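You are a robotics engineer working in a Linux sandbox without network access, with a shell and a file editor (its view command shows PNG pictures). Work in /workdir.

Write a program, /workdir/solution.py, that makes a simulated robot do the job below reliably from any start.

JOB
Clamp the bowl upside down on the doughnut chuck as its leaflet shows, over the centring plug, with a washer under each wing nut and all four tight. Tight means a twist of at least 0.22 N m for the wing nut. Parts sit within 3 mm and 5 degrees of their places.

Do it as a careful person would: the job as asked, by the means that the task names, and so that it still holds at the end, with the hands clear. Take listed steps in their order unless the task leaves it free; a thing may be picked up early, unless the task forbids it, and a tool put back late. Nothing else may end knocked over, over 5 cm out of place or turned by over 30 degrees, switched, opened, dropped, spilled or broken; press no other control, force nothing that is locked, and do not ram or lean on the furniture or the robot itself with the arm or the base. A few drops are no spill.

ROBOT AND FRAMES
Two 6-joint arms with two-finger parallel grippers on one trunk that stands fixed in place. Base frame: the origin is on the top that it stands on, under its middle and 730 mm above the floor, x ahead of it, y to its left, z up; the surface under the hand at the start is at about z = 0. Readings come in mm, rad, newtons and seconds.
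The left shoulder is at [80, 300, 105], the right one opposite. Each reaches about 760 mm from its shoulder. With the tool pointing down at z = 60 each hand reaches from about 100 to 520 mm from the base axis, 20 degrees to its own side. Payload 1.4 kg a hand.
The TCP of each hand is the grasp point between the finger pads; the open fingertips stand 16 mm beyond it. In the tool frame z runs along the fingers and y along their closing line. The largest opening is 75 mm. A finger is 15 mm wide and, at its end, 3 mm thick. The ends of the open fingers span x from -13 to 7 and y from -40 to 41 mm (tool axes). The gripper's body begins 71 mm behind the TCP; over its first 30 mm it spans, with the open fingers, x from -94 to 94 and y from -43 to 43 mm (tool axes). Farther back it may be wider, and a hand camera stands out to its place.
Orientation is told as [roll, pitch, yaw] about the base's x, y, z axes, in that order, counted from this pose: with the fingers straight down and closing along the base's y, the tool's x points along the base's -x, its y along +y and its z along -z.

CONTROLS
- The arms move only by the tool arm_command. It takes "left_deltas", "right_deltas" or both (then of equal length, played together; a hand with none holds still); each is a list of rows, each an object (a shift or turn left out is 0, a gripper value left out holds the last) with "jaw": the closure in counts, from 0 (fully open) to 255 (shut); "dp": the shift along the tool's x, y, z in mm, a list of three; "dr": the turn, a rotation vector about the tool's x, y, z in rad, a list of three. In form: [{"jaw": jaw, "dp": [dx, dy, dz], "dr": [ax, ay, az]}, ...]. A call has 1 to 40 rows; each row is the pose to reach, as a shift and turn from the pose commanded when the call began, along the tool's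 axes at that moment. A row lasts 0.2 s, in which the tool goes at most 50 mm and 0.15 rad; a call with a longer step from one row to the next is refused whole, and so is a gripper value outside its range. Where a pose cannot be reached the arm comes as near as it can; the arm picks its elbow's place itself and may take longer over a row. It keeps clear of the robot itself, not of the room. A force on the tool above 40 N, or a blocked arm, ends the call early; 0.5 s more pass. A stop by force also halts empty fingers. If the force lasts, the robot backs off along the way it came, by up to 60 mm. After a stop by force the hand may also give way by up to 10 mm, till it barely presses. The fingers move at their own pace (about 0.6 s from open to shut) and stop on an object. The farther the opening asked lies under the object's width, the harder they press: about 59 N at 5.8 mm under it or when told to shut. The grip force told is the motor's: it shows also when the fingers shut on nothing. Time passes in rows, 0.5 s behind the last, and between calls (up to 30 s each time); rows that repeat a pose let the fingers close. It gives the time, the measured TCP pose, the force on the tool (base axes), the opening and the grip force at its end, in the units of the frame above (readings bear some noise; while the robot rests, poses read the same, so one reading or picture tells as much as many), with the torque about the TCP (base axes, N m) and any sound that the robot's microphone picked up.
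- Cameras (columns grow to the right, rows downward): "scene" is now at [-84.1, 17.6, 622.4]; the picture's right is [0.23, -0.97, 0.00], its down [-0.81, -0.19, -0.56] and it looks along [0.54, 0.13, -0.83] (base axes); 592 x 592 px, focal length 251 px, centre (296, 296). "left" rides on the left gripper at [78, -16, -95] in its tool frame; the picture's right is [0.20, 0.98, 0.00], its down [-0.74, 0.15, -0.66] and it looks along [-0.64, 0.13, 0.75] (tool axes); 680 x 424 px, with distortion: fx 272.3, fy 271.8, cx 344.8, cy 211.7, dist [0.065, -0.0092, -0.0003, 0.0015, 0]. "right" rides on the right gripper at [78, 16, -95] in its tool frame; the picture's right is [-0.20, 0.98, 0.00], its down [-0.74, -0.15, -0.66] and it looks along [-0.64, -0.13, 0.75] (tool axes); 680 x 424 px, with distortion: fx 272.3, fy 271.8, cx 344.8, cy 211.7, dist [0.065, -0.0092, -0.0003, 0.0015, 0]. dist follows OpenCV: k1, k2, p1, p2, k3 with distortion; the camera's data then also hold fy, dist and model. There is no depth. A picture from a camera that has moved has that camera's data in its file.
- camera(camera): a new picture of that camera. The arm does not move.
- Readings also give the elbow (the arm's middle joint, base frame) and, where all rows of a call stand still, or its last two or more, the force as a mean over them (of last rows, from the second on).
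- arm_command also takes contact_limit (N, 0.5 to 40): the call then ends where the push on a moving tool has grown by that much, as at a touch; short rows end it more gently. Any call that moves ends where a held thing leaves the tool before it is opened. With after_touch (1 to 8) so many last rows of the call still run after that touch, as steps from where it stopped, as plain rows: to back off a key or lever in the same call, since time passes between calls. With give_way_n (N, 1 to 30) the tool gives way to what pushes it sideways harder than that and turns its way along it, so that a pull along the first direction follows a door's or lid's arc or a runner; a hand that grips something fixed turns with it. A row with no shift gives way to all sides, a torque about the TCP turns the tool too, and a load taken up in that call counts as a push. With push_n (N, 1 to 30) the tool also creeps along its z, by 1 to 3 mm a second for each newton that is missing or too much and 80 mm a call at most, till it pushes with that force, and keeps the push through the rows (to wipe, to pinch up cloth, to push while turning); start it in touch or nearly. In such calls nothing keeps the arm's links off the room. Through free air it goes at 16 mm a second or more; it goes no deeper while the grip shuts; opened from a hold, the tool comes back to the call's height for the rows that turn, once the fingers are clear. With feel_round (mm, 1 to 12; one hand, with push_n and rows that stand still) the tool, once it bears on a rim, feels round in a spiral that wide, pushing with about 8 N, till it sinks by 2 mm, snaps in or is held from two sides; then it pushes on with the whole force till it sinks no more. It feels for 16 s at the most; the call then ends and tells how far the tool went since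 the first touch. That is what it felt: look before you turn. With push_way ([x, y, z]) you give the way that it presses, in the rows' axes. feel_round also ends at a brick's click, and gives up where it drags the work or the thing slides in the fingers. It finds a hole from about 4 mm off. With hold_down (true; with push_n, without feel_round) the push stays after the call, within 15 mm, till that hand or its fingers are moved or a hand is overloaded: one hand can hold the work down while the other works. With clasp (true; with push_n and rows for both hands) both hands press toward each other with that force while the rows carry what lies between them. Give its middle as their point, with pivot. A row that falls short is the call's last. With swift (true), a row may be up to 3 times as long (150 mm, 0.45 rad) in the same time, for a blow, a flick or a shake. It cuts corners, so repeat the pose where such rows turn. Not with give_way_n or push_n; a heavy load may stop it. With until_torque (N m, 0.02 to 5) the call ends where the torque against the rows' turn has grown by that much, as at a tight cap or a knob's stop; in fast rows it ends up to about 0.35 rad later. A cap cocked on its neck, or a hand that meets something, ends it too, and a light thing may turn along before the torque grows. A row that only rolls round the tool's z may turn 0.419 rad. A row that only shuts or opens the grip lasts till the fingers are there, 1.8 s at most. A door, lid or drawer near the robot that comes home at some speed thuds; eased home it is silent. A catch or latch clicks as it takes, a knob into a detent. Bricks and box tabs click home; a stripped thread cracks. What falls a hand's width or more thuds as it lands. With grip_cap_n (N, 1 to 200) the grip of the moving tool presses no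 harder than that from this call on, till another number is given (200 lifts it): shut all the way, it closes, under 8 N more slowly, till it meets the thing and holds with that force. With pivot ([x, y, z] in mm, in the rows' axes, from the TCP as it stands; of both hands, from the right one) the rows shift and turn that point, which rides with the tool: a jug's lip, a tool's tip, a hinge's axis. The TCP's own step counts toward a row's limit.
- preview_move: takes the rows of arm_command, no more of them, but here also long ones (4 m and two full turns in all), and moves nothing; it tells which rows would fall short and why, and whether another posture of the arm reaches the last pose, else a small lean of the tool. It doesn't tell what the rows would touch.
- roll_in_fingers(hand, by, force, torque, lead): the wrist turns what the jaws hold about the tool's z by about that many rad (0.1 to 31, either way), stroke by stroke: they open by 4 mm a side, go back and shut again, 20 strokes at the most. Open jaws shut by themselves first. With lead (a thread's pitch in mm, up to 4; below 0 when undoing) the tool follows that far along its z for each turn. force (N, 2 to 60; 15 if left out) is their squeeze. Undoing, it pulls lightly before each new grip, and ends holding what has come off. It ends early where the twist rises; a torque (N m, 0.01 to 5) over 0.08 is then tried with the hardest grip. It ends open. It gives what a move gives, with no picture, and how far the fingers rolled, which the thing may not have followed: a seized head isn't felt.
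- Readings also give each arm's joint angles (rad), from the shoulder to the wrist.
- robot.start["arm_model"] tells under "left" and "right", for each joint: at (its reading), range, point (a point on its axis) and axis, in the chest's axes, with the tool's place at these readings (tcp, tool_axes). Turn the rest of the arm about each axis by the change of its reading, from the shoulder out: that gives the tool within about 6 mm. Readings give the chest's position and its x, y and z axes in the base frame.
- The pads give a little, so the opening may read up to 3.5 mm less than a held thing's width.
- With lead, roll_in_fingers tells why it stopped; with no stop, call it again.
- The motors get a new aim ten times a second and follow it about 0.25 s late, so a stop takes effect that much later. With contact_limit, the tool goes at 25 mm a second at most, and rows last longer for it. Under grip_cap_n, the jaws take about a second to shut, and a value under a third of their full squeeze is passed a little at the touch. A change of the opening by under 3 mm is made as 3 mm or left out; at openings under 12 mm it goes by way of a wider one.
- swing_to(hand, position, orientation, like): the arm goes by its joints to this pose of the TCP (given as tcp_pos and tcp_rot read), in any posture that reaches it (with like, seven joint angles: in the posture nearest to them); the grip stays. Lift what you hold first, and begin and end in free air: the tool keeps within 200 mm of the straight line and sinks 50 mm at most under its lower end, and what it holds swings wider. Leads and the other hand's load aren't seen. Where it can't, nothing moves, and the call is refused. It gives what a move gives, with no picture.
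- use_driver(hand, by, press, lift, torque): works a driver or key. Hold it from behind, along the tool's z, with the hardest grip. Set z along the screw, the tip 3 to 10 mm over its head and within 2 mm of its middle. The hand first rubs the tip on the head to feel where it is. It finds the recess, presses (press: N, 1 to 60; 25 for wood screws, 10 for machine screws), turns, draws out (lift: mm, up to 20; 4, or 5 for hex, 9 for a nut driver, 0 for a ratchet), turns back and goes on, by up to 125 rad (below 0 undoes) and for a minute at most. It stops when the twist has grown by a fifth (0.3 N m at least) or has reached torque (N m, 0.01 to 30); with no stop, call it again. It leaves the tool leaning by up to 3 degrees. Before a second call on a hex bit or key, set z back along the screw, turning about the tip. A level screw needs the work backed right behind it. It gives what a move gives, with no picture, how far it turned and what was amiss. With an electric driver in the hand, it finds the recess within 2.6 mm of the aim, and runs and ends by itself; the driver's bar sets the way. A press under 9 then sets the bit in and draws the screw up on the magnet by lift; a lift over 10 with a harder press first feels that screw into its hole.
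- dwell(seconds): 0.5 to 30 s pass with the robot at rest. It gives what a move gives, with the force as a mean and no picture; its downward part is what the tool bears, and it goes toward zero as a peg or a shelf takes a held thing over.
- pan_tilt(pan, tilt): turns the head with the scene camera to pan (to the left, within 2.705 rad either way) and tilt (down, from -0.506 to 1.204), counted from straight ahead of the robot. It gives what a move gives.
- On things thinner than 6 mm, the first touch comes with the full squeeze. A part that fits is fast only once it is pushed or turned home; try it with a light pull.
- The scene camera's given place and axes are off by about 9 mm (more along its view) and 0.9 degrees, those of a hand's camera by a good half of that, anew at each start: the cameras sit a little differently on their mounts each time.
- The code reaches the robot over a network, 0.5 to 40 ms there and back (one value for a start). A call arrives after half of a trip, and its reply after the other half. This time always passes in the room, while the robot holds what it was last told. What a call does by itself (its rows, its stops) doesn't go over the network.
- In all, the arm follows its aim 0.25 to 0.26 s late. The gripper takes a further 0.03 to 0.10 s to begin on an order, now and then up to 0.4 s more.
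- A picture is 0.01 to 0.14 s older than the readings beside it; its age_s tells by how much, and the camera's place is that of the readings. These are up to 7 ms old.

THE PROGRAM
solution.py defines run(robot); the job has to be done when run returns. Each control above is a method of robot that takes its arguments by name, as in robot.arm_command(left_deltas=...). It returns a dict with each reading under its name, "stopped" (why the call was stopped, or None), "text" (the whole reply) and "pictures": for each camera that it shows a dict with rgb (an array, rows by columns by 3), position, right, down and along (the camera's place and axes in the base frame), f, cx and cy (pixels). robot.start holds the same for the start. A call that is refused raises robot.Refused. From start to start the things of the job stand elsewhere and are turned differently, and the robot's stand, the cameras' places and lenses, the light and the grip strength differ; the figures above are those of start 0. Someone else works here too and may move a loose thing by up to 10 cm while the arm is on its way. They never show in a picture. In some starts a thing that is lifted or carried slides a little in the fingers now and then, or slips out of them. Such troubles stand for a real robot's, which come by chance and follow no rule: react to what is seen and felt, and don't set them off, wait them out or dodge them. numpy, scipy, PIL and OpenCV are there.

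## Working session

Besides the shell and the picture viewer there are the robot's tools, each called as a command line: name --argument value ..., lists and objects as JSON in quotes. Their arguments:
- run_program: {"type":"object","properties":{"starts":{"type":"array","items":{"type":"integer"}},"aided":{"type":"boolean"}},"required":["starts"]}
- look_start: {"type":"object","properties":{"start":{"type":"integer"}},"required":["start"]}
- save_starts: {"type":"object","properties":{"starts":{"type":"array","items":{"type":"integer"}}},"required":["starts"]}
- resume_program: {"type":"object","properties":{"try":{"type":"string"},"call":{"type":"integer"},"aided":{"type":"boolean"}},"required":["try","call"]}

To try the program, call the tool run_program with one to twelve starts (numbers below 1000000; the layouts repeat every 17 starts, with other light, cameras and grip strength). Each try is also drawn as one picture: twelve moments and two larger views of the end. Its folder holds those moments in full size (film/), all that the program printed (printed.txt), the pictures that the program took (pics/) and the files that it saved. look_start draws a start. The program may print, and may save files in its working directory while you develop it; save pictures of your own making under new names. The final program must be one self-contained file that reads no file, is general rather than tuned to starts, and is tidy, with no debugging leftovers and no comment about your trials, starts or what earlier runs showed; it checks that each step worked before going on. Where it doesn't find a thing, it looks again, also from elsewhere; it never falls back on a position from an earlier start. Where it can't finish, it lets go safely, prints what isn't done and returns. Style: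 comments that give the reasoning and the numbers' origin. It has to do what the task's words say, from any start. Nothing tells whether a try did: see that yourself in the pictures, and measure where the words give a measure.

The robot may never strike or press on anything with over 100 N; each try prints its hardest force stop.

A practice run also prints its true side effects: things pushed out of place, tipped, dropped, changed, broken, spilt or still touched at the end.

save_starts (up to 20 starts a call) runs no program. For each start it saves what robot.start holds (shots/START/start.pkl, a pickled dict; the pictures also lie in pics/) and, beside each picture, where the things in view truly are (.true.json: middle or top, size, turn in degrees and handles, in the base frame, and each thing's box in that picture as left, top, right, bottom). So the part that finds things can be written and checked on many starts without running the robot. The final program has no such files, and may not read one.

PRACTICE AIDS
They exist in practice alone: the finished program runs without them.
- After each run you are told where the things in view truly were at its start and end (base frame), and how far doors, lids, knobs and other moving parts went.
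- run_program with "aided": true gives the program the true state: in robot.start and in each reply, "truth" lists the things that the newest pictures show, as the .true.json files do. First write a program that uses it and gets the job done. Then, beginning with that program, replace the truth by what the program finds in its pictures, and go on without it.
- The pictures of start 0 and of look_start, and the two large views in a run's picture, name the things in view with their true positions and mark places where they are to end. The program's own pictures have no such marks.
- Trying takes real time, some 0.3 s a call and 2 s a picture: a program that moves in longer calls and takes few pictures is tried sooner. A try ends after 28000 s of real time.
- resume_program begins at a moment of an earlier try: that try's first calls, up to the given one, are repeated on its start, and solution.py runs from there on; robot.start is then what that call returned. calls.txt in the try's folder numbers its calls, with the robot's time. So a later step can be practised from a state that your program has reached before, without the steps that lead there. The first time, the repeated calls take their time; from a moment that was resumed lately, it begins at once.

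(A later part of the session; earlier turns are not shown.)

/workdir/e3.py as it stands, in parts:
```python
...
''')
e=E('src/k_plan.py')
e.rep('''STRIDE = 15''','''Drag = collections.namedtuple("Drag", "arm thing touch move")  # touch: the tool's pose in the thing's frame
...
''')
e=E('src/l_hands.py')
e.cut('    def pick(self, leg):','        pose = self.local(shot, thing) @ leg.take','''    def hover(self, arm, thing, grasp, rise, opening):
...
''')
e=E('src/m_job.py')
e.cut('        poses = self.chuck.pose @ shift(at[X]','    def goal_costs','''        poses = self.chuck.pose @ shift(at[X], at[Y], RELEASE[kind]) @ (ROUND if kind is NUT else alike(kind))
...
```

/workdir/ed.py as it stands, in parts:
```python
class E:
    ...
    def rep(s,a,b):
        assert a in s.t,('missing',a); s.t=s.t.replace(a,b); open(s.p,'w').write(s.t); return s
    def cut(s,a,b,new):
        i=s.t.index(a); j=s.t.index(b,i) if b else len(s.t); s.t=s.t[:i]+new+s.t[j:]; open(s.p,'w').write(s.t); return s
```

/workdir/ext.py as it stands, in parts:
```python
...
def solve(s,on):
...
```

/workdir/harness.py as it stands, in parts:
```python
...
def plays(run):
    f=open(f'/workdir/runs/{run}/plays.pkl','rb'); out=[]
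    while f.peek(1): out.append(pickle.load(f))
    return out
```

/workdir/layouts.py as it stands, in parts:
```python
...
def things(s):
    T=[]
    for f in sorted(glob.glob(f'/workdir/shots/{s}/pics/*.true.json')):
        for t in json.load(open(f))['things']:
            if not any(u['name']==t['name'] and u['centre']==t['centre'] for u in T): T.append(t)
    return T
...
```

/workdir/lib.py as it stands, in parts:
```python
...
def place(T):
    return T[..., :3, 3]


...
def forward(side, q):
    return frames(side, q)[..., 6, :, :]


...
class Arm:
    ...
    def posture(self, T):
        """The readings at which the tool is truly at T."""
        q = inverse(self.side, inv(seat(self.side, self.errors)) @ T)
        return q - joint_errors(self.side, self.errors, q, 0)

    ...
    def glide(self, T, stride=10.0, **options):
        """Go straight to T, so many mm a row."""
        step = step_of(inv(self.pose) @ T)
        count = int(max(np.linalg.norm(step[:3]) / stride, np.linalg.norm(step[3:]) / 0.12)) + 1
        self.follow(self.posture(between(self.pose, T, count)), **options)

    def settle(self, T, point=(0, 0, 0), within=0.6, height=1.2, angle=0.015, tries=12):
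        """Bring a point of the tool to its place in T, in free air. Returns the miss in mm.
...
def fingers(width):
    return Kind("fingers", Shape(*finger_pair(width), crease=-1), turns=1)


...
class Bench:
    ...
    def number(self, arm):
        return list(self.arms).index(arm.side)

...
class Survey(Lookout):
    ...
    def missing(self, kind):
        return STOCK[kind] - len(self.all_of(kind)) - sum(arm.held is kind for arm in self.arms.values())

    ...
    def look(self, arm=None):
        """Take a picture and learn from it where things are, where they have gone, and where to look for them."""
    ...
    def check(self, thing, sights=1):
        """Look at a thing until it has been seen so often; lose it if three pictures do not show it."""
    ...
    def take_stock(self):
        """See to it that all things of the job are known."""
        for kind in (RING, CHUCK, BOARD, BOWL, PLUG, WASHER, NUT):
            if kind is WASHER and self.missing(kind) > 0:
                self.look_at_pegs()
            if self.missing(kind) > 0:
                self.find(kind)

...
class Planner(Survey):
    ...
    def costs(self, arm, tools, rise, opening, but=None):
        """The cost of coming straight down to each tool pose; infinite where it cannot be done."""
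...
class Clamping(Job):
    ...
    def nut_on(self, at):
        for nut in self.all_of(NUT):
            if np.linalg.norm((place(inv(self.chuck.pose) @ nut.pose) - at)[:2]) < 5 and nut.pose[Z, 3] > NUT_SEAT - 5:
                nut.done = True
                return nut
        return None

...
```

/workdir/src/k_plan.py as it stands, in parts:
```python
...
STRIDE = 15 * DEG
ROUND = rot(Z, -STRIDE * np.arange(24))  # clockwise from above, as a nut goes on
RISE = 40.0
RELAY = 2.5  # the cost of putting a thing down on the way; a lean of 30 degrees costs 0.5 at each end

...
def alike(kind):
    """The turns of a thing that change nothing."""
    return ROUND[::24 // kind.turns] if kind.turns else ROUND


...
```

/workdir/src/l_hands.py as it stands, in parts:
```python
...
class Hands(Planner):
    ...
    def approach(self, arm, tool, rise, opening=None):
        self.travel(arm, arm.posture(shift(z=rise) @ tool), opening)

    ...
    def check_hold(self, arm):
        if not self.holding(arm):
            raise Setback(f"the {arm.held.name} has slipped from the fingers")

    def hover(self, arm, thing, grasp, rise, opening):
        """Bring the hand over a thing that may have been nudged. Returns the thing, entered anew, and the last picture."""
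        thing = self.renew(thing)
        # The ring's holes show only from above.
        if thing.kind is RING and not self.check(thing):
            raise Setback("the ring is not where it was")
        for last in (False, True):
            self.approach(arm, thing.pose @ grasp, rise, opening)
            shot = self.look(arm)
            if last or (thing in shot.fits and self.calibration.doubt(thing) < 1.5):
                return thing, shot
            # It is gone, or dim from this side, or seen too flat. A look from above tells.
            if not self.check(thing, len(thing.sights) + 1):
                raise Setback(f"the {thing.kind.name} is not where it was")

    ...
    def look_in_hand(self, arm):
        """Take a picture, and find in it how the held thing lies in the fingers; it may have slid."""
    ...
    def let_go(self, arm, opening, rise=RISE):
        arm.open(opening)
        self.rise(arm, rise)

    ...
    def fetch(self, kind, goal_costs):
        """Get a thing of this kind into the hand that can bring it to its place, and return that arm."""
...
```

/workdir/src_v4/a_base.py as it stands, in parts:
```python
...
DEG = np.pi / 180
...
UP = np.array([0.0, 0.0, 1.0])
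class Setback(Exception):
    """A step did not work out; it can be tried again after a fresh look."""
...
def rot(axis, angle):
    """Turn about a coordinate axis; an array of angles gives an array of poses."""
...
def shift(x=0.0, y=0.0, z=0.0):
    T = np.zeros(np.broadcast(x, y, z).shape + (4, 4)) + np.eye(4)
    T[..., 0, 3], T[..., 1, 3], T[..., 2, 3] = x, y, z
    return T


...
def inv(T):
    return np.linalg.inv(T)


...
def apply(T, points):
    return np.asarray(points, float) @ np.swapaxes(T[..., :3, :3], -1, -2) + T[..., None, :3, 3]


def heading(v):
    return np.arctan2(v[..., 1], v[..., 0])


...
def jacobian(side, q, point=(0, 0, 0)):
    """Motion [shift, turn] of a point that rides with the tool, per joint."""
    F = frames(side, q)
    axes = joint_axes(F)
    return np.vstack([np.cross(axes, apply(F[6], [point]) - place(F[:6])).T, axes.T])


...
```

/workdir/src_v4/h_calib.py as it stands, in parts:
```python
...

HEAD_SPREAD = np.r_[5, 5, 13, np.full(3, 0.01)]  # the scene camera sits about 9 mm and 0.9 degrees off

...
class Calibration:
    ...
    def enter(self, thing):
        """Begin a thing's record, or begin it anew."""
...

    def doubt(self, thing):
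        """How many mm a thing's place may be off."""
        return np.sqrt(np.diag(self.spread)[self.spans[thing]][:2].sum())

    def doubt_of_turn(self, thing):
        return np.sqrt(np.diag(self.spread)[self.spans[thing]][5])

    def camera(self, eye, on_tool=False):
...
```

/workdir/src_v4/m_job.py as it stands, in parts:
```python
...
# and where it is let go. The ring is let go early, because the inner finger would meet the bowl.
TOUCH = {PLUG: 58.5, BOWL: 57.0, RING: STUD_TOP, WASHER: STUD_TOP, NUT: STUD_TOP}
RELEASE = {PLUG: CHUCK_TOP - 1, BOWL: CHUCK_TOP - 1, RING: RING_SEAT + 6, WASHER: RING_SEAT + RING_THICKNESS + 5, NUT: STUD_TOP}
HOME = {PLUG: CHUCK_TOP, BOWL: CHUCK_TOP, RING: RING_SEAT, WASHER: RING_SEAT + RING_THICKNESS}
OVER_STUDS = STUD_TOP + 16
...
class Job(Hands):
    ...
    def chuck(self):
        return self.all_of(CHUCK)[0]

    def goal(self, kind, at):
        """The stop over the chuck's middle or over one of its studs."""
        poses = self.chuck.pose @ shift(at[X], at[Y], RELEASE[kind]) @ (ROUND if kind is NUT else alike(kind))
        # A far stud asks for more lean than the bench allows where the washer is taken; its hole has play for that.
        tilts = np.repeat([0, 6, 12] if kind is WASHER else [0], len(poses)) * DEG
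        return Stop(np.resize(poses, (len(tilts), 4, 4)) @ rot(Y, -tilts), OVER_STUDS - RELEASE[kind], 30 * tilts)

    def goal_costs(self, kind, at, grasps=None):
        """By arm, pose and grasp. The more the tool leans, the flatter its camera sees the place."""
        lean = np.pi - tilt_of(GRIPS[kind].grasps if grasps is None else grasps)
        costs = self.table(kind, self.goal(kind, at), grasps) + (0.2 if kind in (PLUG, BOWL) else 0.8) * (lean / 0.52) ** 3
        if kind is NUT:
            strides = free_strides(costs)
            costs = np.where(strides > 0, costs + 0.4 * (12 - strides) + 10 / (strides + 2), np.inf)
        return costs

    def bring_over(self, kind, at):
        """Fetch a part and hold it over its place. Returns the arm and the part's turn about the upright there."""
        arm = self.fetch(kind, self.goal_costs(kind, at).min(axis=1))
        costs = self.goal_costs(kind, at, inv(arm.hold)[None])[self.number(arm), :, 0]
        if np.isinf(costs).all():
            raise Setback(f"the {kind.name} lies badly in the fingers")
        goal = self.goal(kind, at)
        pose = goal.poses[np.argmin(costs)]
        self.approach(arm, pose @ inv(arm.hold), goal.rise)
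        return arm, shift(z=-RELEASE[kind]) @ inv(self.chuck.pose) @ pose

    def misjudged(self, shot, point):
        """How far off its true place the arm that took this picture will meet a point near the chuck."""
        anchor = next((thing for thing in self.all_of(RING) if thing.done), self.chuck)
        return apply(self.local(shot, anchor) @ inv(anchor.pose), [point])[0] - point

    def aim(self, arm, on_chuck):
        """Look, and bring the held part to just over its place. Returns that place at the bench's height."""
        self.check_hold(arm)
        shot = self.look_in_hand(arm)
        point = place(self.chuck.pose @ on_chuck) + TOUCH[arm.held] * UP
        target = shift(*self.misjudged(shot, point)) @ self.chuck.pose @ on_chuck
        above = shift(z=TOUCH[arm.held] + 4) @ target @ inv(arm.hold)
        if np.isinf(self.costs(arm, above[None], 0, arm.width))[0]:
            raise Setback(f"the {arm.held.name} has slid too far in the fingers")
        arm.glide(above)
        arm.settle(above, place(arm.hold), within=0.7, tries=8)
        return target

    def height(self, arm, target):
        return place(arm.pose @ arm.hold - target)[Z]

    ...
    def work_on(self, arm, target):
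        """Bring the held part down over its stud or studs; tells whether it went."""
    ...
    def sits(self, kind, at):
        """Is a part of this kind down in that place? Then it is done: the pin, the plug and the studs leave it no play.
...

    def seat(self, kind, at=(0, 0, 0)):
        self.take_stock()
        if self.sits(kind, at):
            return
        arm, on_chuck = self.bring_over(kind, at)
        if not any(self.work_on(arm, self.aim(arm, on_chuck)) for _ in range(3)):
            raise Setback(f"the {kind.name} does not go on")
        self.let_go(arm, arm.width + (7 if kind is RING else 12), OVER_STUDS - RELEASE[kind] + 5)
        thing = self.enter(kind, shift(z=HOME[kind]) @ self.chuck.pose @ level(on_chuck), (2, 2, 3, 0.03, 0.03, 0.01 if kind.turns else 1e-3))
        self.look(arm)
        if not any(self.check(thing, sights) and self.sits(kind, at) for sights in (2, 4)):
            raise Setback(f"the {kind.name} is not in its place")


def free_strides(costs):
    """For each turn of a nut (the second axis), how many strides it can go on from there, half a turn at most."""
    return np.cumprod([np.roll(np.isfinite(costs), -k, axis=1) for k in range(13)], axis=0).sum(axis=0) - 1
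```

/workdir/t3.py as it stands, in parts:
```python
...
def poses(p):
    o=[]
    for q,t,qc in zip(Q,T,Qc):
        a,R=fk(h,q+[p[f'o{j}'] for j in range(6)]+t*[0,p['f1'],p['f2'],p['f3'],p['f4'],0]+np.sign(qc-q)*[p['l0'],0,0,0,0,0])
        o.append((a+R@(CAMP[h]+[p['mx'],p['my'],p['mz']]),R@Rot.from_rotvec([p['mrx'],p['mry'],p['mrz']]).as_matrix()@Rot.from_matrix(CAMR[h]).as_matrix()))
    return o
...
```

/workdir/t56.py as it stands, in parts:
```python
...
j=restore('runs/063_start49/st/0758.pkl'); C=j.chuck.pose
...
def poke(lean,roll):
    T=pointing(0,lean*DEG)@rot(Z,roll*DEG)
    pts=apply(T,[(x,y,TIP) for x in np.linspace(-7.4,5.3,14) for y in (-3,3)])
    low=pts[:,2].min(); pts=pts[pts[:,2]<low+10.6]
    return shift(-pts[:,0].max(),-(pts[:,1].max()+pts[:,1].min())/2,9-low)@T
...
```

```bash
cd /workdir && awk '$1>=288 && $1<=306' runs/063_start34/log.txt | cut -c1-420; sed -n 1,121p src/i_look.py
```

```text
296 settle 0.99 in 8
297 lower to 98.5 stays -2.4 [-1.12  0.51  1.34 -0.04]
298 rub (0.2, 0.7) [ -0.63  -1.5  -22.88]
299 lower to 85.0 stays -1.5 [-1.53  0.3   1.95  0.05]
300   > ["left hand out of reach, approached as far as the arm can: row 1 (row 1: the arm can't take that pose from this posture; short by 0.0 mm and 0.07 rad)"] [0.347, 0.836, 0.0, 0.904, 0.651, 1.84, 0.22] [0.009, -0.595, 0.0, 1.295, 1.302, 1.58, 0.005]
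301 SETBACK the left arm stopped short (out of reach)
303 find ring
303 search ring
306 look right bowl 0.64 wing  0.80 wing  0.77 | miss
306 search ring


# ---------------------------------------------------------------- looking for things

# robot: its own parts that are in the way; fits: of the things that were sighted in the picture
Shot = collections.namedtuple("Shot", "eye view robot fits")
LIMBS = [(link, Shape(brick(low, high))) for link, low, high in ARM_BOXES]
MAST = Shape(rod(55, 0, 75, 12), rod(30, 75, 450, 8))


class Lookout(Bench):
    """Takes pictures, finds things in them, and keeps the calibration up to date."""

    def __init__(self, robot):
        super().__init__(robot)
        self.robot = robot
        self.calibration = Calibration(self.arms)

    def shoot(self, arm=None):
        name = arm.side if arm else "scene"
        return self.develop(self.robot.camera(camera=name)["pictures"][name], arm)

    def develop(self, picture, arm):
        shot = Shot(Eye(picture, arm), View.of(picture), [], {})
        if arm:
            self.sight_fingers(shot, arm)
            tool = inv(shot.eye.on_tool(arm.errors))
            shot.robot.append((hand_shape(arm.width), tool))
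            if arm.held is not None:
                shot.robot.append((arm.held.shape, tool @ arm.hold))
        back = inv(self.camera(shot))
        shot.robot.append((MAST, back))
        for other in self.arms.values():
            if other is not arm:
                shot.robot.extend((shape, back @ other.links(other.q)[link]) for link, shape in LIMBS)
        return shot

    def sight_fingers(self, shot, arm):
        """The fingers in the picture tell how the camera sits on the hand. A few sightings are enough."""
        count = sum(thing is None and eye.name == arm.side for eye, thing, *_ in self.calibration.sightings)
        if arm.held is None and count < 8:
            kind = fingers(arm.width)
            guess, spread = self.calibration.expect(shot.eye, kind, np.eye(4), on_tool=True)
            fit = shot.view.locate(kind, [guess], spread, [(Shape(PALM), guess)], self.rng)
            if fit and fit.support > 0.5:
                self.calibration.add(shot.eye, kind, None, fit)
                self.calibration.adjust()

    def camera(self, shot):
        return shot.eye.pose(self.calibration.errors[shot.eye.name])

    def blockers(self, shot, but=None):
        back = inv(self.camera(shot))
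        return shot.robot + [(thing.kind.shape, back @ thing.pose) for thing in self.things if thing is not but]

    def tinted(self, shot, kind, T):
        """Does the surface differ from the bench around it as this kind's does?"""
        a, b, c = apply(T, kind.shape.triangles[kind.shape.facing(place(inv(T)))]).swapaxes(0, 1)
        area = np.linalg.norm(np.cross(b - a, c - a), axis=1)
        inside = self.rng.choice((a + b + c) / 3, 60, p=area / area.sum())
        around = apply(T, 1.35 * kind.shape.radius * rot(Z, np.arange(40))[:, :3, X])
        colours = []
        for points in (inside, around):
            columns, rows = shot.view.project(points[shot.view.shows(points)]).astype(int).T
            if not len(rows):
                return False
            colours.append(np.median(shot.view.lab[rows, columns], axis=0))
        return (colours[0] - colours[1]) @ kind.tint[0] > kind.tint[1]

    def scan(self, shot, kind, floor=0.0, count=6):
        """Likely poses of a kind on a level surface, from matching its plan with the picture as seen from above."""
        camera, view = self.camera(shot), shot.view
        scale = 1.2 * (camera[Z, 3] - floor) / view.focal[0]
        x, y = np.meshgrid(*[np.arange(-230, 231) * scale + at for at in place(camera)[:2] + 130 * scale * camera[:2, Z]])
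        height = floor + {CHUCK: CHUCK_TOP, BOWL: 5}.get(kind, kind.rests[0][Z, 3] + kind.shape.middle[Z] * (kind is not NUT))
        points = apply(inv(camera), np.dstack([x, y, np.full(x.shape, height)]))
        above = View(cv2.remap(view.lab, view.project(points).astype(np.float32), None, cv2.INTER_LINEAR), (1, 1), (0, 0))
        above.grain = view.grain
        free = view.in_sight(points[1::3, 1::3], self.blockers(shot))
        above.tensor[..., 1:] *= cv2.resize(cv2.erode(free.astype(np.uint8), None), x.shape)[..., None]
        poses = [T @ rest for rest in kind.rests for T in kind.headings(2 if kind is RING else max(0.07, 2.5 * scale / kind.shape.radius))]
        scores = []
        for T in poses:
            points, along, weights = kind.shape.outline(apply(inv(T), [(10, 10, 1e4)])[0], T[Z, :3], 70)
            normals = np.cross(along @ T[:3, :3].T, UP)[:, :2]
            scores.append(above.match(230 + apply(T, points)[:, :2] / scale, normals, weights, np.array([230, 230])))
        which, score = np.argmax(scores, axis=0), np.max(scores, axis=0)
        for _ in range(count):
            _, best, _, (column, row) = cv2.minMaxLoc(score)
            cv2.circle(score, (column, row), int(0.7 * kind.shape.radius / scale), 0, -1)
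            yield shift(x[row, column], y[row, column], floor) @ poses[which[row, column]]

    def scan_for_leaflet(self, shot, count=6):
        """It has no plan to speak of, so its face is tried all over the bench, in strides of 90 mm."""
        def faces_camera(T):
            return place(inv(T @ SHEET))[Z] > 150  # seen edge-on, it would match any straight line

        back, view, options = inv(self.camera(shot)), shot.view, []
        for x, y, yaw in itertools.product(range(200, 1000, 90), range(-720, 721, 90), np.arange(-180, 60, 6) * DEG):
            T = back @ shift(x, y) @ rot(Z, yaw)
            if faces_camera(T) and view.shows(apply(T, [LEAFLET.shape.middle]))[0]:
                _, pixels, normals, weights, shown = view.trace(LEAFLET.shape, T, [], 80)
                _, score, _, at = cv2.minMaxLoc(view.match(pixels, normals, weights, np.array([14, 14])))
                middle = apply(T, [LEAFLET.shape.middle])
                slide = view.motion(middle, place(T))[0, :, :3] @ back[:3, :2]
                pose = shift(*np.linalg.solve(slide, np.subtract(at, 14))) @ inv(back) @ T
                options.append((score * shown * faces_camera(back @ pose), pose))
        return [pose for _, pose in sorted(options, key=lambda o: -o[0])[:count]]

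    def spot(self, shot, kind, floor=0.0, count=6):
        """Things of a kind that a picture shows and that are not known yet, as fits, the best first."""
        back, blockers, fits = inv(self.camera(shot)), self.blockers(shot), []
        spread = turned(back) @ np.diag(kind.spread(15 if kind is LEAFLET else 4, 0.08) ** 2) @ turned(back).T
        for pose in self.scan_for_leaflet(shot) if kind is LEAFLET else self.scan(shot, kind, floor, count):
            # The plan says little about the turn of what stands tall.
            tall = kind is CHUCK or (kind is NUT and tilt_of(pose) < 0.5)
            guesses = back @ pose @ (kind.headings(0.2) if tall else [np.eye(4)])
            fit = shot.view.locate(kind, guesses, spread + Calibration.floor(shot.eye, kind, guesses[0]), blockers, self.rng, 2)
            if fit and fit.shown > 0.4 and (kind.tint is None or self.tinted(shot, kind, fit.pose)):
                fits.append(fit)
        return sorted(fits, key=lambda fit: -fit.merit)
```

```bash
cd /workdir && python3 - <<'EOF'
from harness import *
for p in plays('063_start34'):
    if 294<=p[0]<=302:
        n,side,q0,aim0,post,aim,q,strain,who=p
        print(n,who,side,'aim',aim.round(3),'q',q.round(3),'tcp',place(forward(side,q)).round(1),(place(forward(side,aim))-place(forward(side,q))).round(1))
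a=[0.347, 0.836, 0.0, 0.904, 0.651, 1.84, 0.22]; q=np.array([-a[0],a[1],a[3],a[4],-(a[5]-np.pi/2),-a[6]]); print(q,place(forward('left',q)))
EOF
sed -n '297,303p' runs/063_start34/calls.txt; grep -h "out of reach" runs/06[0-3]*/log.txt | cut -c1-230 | head
```

```text
294 settle left aim [-0.35  0.84  0.77  0.73 -0.25 -0.23] q [-0.35  0.85  0.8   0.75 -0.26 -0.22] tcp [632.7 126.9 119.5] [ 5.9 -3.8 18.1]
295 settle left aim [-0.35  0.83  0.77  0.73 -0.25 -0.24] q [-0.35  0.85  0.79  0.75 -0.26 -0.23] tcp [632.3 127.3 119.3] [ 5.9 -3.8 18.1]
296 settle left aim [-0.35  0.84  0.77  0.73 -0.25 -0.23] q [-0.35  0.85  0.78  0.76 -0.26 -0.23] tcp [632.4 127.1 120.2] [ 7.5 -3.6 18.1]
297 follow left aim [-0.35  0.83  0.83  0.68 -0.25 -0.23] q [-0.35  0.84  0.84  0.7  -0.26 -0.23] tcp [633.5 126.1 109.5] [ 5.7 -3.6 17.7]
298 follow left aim [-0.35  0.89  0.82  0.71 -0.23 -0.21] q [-0.35  0.87  0.84  0.7  -0.26 -0.22] tcp [633.  125.1  96.3] [ 0.1 -5.7 -8.9]
299 follow left aim [-0.35  0.81  0.9   0.62 -0.24 -0.24] q [-0.35  0.83  0.91  0.64 -0.26 -0.22] tcp [633.6 127.9  97.1] [ 5.9 -5.1 21.4]
302 open left aim [-0.35  0.83  0.9   0.65 -0.27 -0.22] q [-0.34  0.83  0.9   0.65 -0.28 -0.22] tcp [635.6 132.5  98.7] [-1.8 -3.1 -1.1]
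[-0.35  0.84  0.9   0.65 -0.27 -0.22] [633.91 129.64  97.38]
297 650.2 s arm_command
298 654.7 s arm_command
299 655.4 s arm_command
300 657.0 s arm_command
301 657.7 s swing_to
302 658.8 s arm_command
303 660.1 s arm_command
563   > ["left hand out of reach, approached as far as the arm can: row 11 (row 11: the arm would meet the robot's body; short by 7.0 mm and 0.017 rad)"] [0.201, -0.433, 0.0, 2.443, 1.206, 1.405, 0.51] [-0.052, -0.595, 0.0, 1.302,
404   > ["left hand out of reach, approached as far as the arm can: row 1 (row 1: the arm would meet the robot's body; short by 7.0 mm and 0.017 rad)"] [-0.159, -0.475, 0.0, 2.464, 1.19, 1.63, -0.663] [-0.028, -0.595, 0.0, 1.293, 
405 SETBACK the left arm stopped short (out of reach)
522   > ["left hand out of reach, approached as far as the arm can: row 16 (row 16: the arm would meet the robot's body; short by 17.0 mm and 0.087 rad)"] [-0.248, -0.216, 0.0, 2.353, 1.33, 1.766, 1.11] [-0.003, -0.588, 0.0, 1.281
523 SETBACK the left arm stopped short (out of reach)
526   > ["left hand out of reach, approached as far as the arm can: row 21 (row 21: the arm would meet the robot's body; short by 3.0 mm and 0.017 rad)"] [-0.073, -0.206, 0.0, 2.478, 1.279, 1.426, -1.028] [-0.005, -0.588, 0.0, 1.2
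531   > ["left hand out of reach, approached as far as the arm can: row 5 (row 5: the arm would meet the robot's body; short by 8.0 mm and 0.087 rad)"] [0.602, -0.618, 0.0, 2.396, 1.274, 1.724, -0.412] [-0.005, -0.588, 0.0, 1.279,
532 SETBACK the left arm stopped short (out of reach)
535   > ["left hand out of reach, approached as far as the arm can: row 5 (row 5: the arm would meet the robot's body; short by 3.0 mm and 0.017 rad)"] [-0.009, -0.295, 0.0, 2.449, 1.302, 1.457, -0.977] [-0.005, -0.588, 0.0, 1.279
536 SETBACK the left arm stopped short (out of reach)
```

```bash
cd /workdir && grep -n "def jacobian" -A14 src/a_base.py && cat > t58.py <<'EOF'
from t56 import *
for k in (2,3):
  nut=j.nut_on(STUDS[k]); p=apply(C,[STUDS[k]])[0]; print('stud',k,p.round())
  for arm in j.arms.values():
    for h in range(-75,76,15):
      out=[]
      for l in (54,62,70):
        best=None
        for roll in (-60,0,60,75):
          T=shift(p[0],p[1],94)@rot(Z,h*DEG)@shift([-16,8],16)@poke(l,roll)
          c=j.costs(arm,T,17,0,nut).sum()
          if np.isfinite(c) and (best is None or c<best[0]): best=(c,roll,T[0])
        if best:
          q=arm.posture(best[2]); J=rot(Z,-h*DEG)[:3,:3]@jacobian(arm.side,q,(0,0,TIP))[:3]; G=J/STIFFNESS@J.T/1e3
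          F=np.linalg.solve(G,[1,0,0]); out.append(f'l{l} r{best[1]} c{best[0]:.0f} F {(F/F[0])[1:].round(2)} lead {28/F[0]:.0f} pure {np.linalg.norm(28*G[0]):.0f}')
      if out: print(arm.side,h,' | '.join(out))
EOF
python3 t58.py
```

```text
171:def jacobian(side, q, point=(0, 0, 0)):
172-    """Motion [shift, turn] of a point that rides with the tool, per joint."""
173-    F = frames(side, q)
174-    axes = joint_axes(F)
175-    return np.vstack([np.cross(axes, apply(F[6], [point]) - place(F[:6])).T, axes.T])
176-
177-
178-def room_left(q):
179-    """How far the nearest joint is from its end; negative beyond reach."""
180-    return np.nan_to_num(np.minimum(q - LOWEST, HIGHEST - q).min(axis=-1), nan=-1.0)
181-
182-
183-# Rough link masses (kg) with their link and centre. They only shape the sag; its size is fitted.
184-MASSES = [(1.2, 1, (0, 0, 132)), (1.0, 2, (-30, 0, 122)), (0.4, 3, (0, 0, 37)), (0.35, 4, (0, 0, 15)),
185-          (0.7, 5, (4, 0, 76))]
stud 2 [693.  -3.  -0.]
left -60 l62 r75 c6 F [ 0.46 -0.31] lead 45 pure 164
left -45 l62 r75 c6 F [ 0.31 -0.31] lead 31 pure 149 | l70 r-60 c7 F [ 0.14 -0.22] lead 36 pure 95
left -30 l62 r75 c6 F [ 0.15 -0.3 ] lead 28 pure 133
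left -15 l62 r-60 c5 F [-0.17 -0.33] lead 33 pure 144
left 0 l62 r-60 c5 F [-0.31 -0.34] lead 39 pure 153
right 15 l62 r60 c5 F [ 0.2  -0.34] lead 35 pure 151 | l70 r60 c6 F [ 0.21 -0.29] lead 21 pure 133
right 30 l62 r75 c5 F [ 0.06 -0.3 ] lead 34 pure 125 | l70 r60 c6 F [ 0.05 -0.27] lead 25 pure 113
right 45 l62 r-60 c5 F [-0.25 -0.36] lead 38 pure 155 | l70 r75 c6 F [-0.09 -0.21] lead 35 pure 86
right 60 l62 r-60 c5 F [-0.39 -0.35] lead 52 pure 159 | l70 r-60 c6 F [-0.41 -0.3 ] lead 37 pure 144
right 75 l70 r-60 c6 F [-0.54 -0.25] lead 63 pure 159
stud 3 [693. 110.  -0.]
left -60 l62 r75 c6 F [ 0.52 -0.33] lead 57 pure 166
left -45 l54 r75 c4 F [ 0.37 -0.4 ] lead 53 pure 171 | l62 r0 c5 F [ 0.26 -0.34] lead 57 pure 142 | l70 r0 c6 F [ 0.27 -0.3 ] lead 42 pure 126
left -30 l54 r60 c4 F [ 0.23 -0.4 ] lead 49 pure 167 | l62 r0 c5 F [ 0.14 -0.37] lead 44 pure 147 | l70 r0 c6 F [ 0.15 -0.32] lead 29 pure 129
left -15 l54 r-60 c4 F [-0.08 -0.4 ] lead 49 pure 158 | l62 r-60 c5 F [-0.08 -0.35] lead 32 pure 141 | l70 r-60 c7 F [-0.08 -0.29] lead 21 pure 121
left 0 l54 r-60 c4 F [-0.21 -0.42] lead 50 pure 169 | l62 r-60 c5 F [-0.22 -0.37] lead 33 pure 152 | l70 r-60 c6 F [-0.23 -0.31] lead 21 pure 131
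left 15 l54 r-60 c4 F [-0.33 -0.42] lead 61 pure 169 | l62 r60 c5 F [-0.17 -0.25] lead 56 pure 103 | l70 r60 c7 F [-0.18 -0.2 ] lead 47 pure 89
left 30 l54 r-60 c4 F [-0.42 -0.39] lead 85 pure 173 | l62 r-60 c5 F [-0.46 -0.35] lead 66 pure 159
```

```bash
cd /workdir && cp -r src src_v5 && python3 - <<'EOF'
from ed import E
E('src/h_calib.py').rep('''    def doubt(self, thing):
        """How many mm a thing's place may be off."""
        return np.sqrt(np.diag(self.spread)[self.spans[thing]][:2].sum())

    def doubt_of_turn(self, thing):
        return np.sqrt(np.diag(self.spread)[self.spans[thing]][5])
''','''    def doubt(self, thing, *axes):
        """How far a thing may be off along these axes (mm) or about them (rad)."""
        return np.sqrt(np.diag(self.spread)[self.spans[thing]][list(axes)].sum())
''').rep('''HEAD_SPREAD =''','''ABOUT_Z = 3 + Z
HEAD_SPREAD =''')
E('src/l_hands.py').rep("self.calibration.doubt(thing) < 1.5","self.calibration.doubt(thing, X, Y) < 1.5")
E('src/k_plan.py').rep('''RISE = 40.0
''','''FINELY_ROUND = rot(Z, -STRIDE / 3 * np.arange(72))
RISE = 40.0
''')
m=E('src/m_job.py')
m.rep("NUT: STUD_TOP}\nHOME = {PLUG: CHUCK_TOP, BOWL: CHUCK_TOP, RING: RING_SEAT, WASHER: RING_SEAT + RING_THICKNESS}",
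"NUT: STUD_TOP - 3}\nHOME = {PLUG: CHUCK_TOP, BOWL: CHUCK_TOP, RING: RING_SEAT, WASHER: RING_SEAT + RING_THICKNESS,\n        NUT: RING_SEAT + RING_THICKNESS + WASHER_THICKNESS - 0.8}  # the cork gives a little")
m.rep("(ROUND if kind is NUT else alike(kind))","(FINELY_ROUND if kind is NUT else alike(kind))")
m.rep('''            strides = free_strides(costs)
            costs = np.where(strides > 0, costs + 0.4 * (12 - strides) + 10 / (strides + 2), np.inf)
''','''            # The thread takes a nut the more surely the farther it can be turned there, and seldom under 20 degrees.
            strides = free_strides(costs) / 3
            costs = np.where(strides >= 1, costs + 0.4 * (12 - strides) + 10 / (strides + 2) + 8 * np.maximum(2.5 - strides, 0), np.inf)
''')
m.cut("    def bring_over(self","    def misjudged",'''    def take(self, kind, at):
        """Get a part into the hand that can bring it to its place, and return that arm."""
        return self.fetch(kind, self.goal_costs(kind, at).min(axis=1))

''')
m.cut("    def aim(self","    def height(",'''    def aim(self, arm, at):
        """Bring the held part to just over its place, turned to suit how it is seen to lie in the fingers.

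        Returns that place at the bench's height, as the arm will meet it.
        """
        kind, chosen = arm.held, None
        for _ in range(3):
            costs = self.goal_costs(kind, at, inv(arm.hold)[None])[self.number(arm), :, 0]
            if np.isinf(costs).all():
                raise Setback(f"the {kind.name} lies badly in the fingers")
            if chosen is not None and costs[chosen] < costs.min() + 3:
                break
            chosen, goal = np.argmin(costs), self.goal(kind, at)
            self.approach(arm, goal.poses[chosen] @ inv(arm.hold), goal.rise)
            self.check_hold(arm)
            shot = self.look_in_hand(arm)
        pose = self.goal(kind, at).poses[chosen]
        target = shift(*self.misjudged(shot, place(pose)) - RELEASE[kind] * UP) @ pose
        above = shift(z=TOUCH[kind] + 4) @ target @ inv(arm.hold)
        arm.glide(above)
        arm.settle(above, place(arm.hold), within=0.7, tries=8)
        return target

''')
m.cut("    def seat(self","def free_strides",'''    def look_in_place(self, kind, at):
        """A part that has gone missing may have got to its place all the same, or part of the way down."""
        if self.missing(kind) > 0:
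            way, tilt = (TOUCH[kind] - HOME[kind]) / 3, 0.01 if kind is NUT else 0.05
            thing = self.enter(kind, self.chuck.pose @ shift(at[X], at[Y], HOME[kind] + way),
                               (3, 3, way, tilt, tilt, 0.9 if kind is NUT else 1e-3))
            if self.check(thing, 2) and len(thing.sights) < 2:
                self.things.remove(thing)

    def seat(self, kind, at=(0, 0, 0)):
        self.look_in_place(kind, at)
        self.take_stock()
        if self.sits(kind, at):
            return
        arm = self.take(kind, at)
        if not any(self.work_on(arm, self.aim(arm, at)) for _ in range(3)):
            raise Setback(f"the {kind.name} does not go on")
        quarters = round(heading((inv(self.chuck.pose) @ arm.pose @ arm.hold)[:3, X]) / (np.pi / 2))
        self.let_go(arm, arm.width + (7 if kind is RING else 12), OVER_STUDS - RELEASE[kind] + 5)
        thing = self.enter(kind, self.chuck.pose @ shift(at[X], at[Y], HOME[kind]) @ rot(Z, quarters * np.pi / 2),
                           (2, 2, 3, 0.03, 0.03, 0.01 if kind.turns else 1e-3))
        self.look(arm)
        if not any(self.check(thing, sights) and self.sits(kind, at) for sights in (2, 4)):
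            raise Setback(f"the {kind.name} is not in its place")


''')
m.rep('''    """For each turn of a nut (the second axis), how many strides it can go on from there, half a turn at most."""
    return np.cumprod([np.roll(np.isfinite(costs), -k, axis=1) for k in range(13)], axis=0).sum(axis=0) - 1''',
'''    """For each heading of a nut (the second axis, which goes once round), by how many it can go on, half a turn at most."""
    return np.cumprod([np.roll(np.isfinite(costs), -k, axis=1) for k in range(costs.shape[1] // 2 + 1)], axis=0).sum(axis=0) - 1''')
# all turns of the ring look alike, so the turn it was held at does not matter
m.rep('''        quarters = round(heading((inv(self.chuck.pose) @ arm.pose @ arm.hold)[:3, X]) / (np.pi / 2))
''','').rep('''shift(at[X], at[Y], HOME[kind]) @ rot(Z, quarters * np.pi / 2),
                           (2, 2''','''shift(at[X], at[Y], HOME[kind]), (2, 2''')
EOF
grep -n "on_chuck\|bring_over\|doubt_of_turn\|NUT_SEAT" src/*.py | cut -c1-140; grep -n "def level" -A4 src/a_base.py; grep -n "class Defeat" -B6 -A3 src/a_base.py
```

```text
src/n_nuts.py:5:NUT_SEAT = RING_SEAT + RING_THICKNESS + WASHER_THICKNESS - 0.8  # the cork gives a little
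src/n_nuts.py:54:            if np.linalg.norm((place(inv(self.chuck.pose) @ nut.pose) - at)[:2]) < 5 and nut.pose[Z, 3] > NUT_SEAT - 5:
src/n_nuts.py:61:        nut = self.enter(NUT, self.chuck.pose @ shift(at[X], at[Y], NUT_SEAT + 4), (3, 3, 3.5, 0.01, 0.01, 0.9))
src/n_nuts.py:77:        arm, on_chuck = self.bring_over(NUT, at)
src/n_nuts.py:78:        stop = Stop(shift(z=STUD_TOP) @ self.chuck.pose @ on_chuck @ ROUND, 6, 0)
src/n_nuts.py:81:            target = self.aim(arm, on_chuck)
src/n_nuts.py:246:            if self.calibration.doubt_of_turn(nut) > 0.2 and not self.check(nut, len(nut.sights) + 1):
src/n_nuts.py:265:            left = nut.pose[Z, 3] - NUT_SEAT
108:def level(T):
109-    """The upright pose with the same place and heading."""
110-    return shift(*place(T)) @ rot(Z, heading(T[:3, X]))
111-
112-
21-
22-
23-class Setback(Exception):
24-    """A step did not work out; it can be tried again after a fresh look."""
25-
26-
27:class Defeat(Exception):
28-    """A step has failed too often to be tried again."""
29-
30-
```

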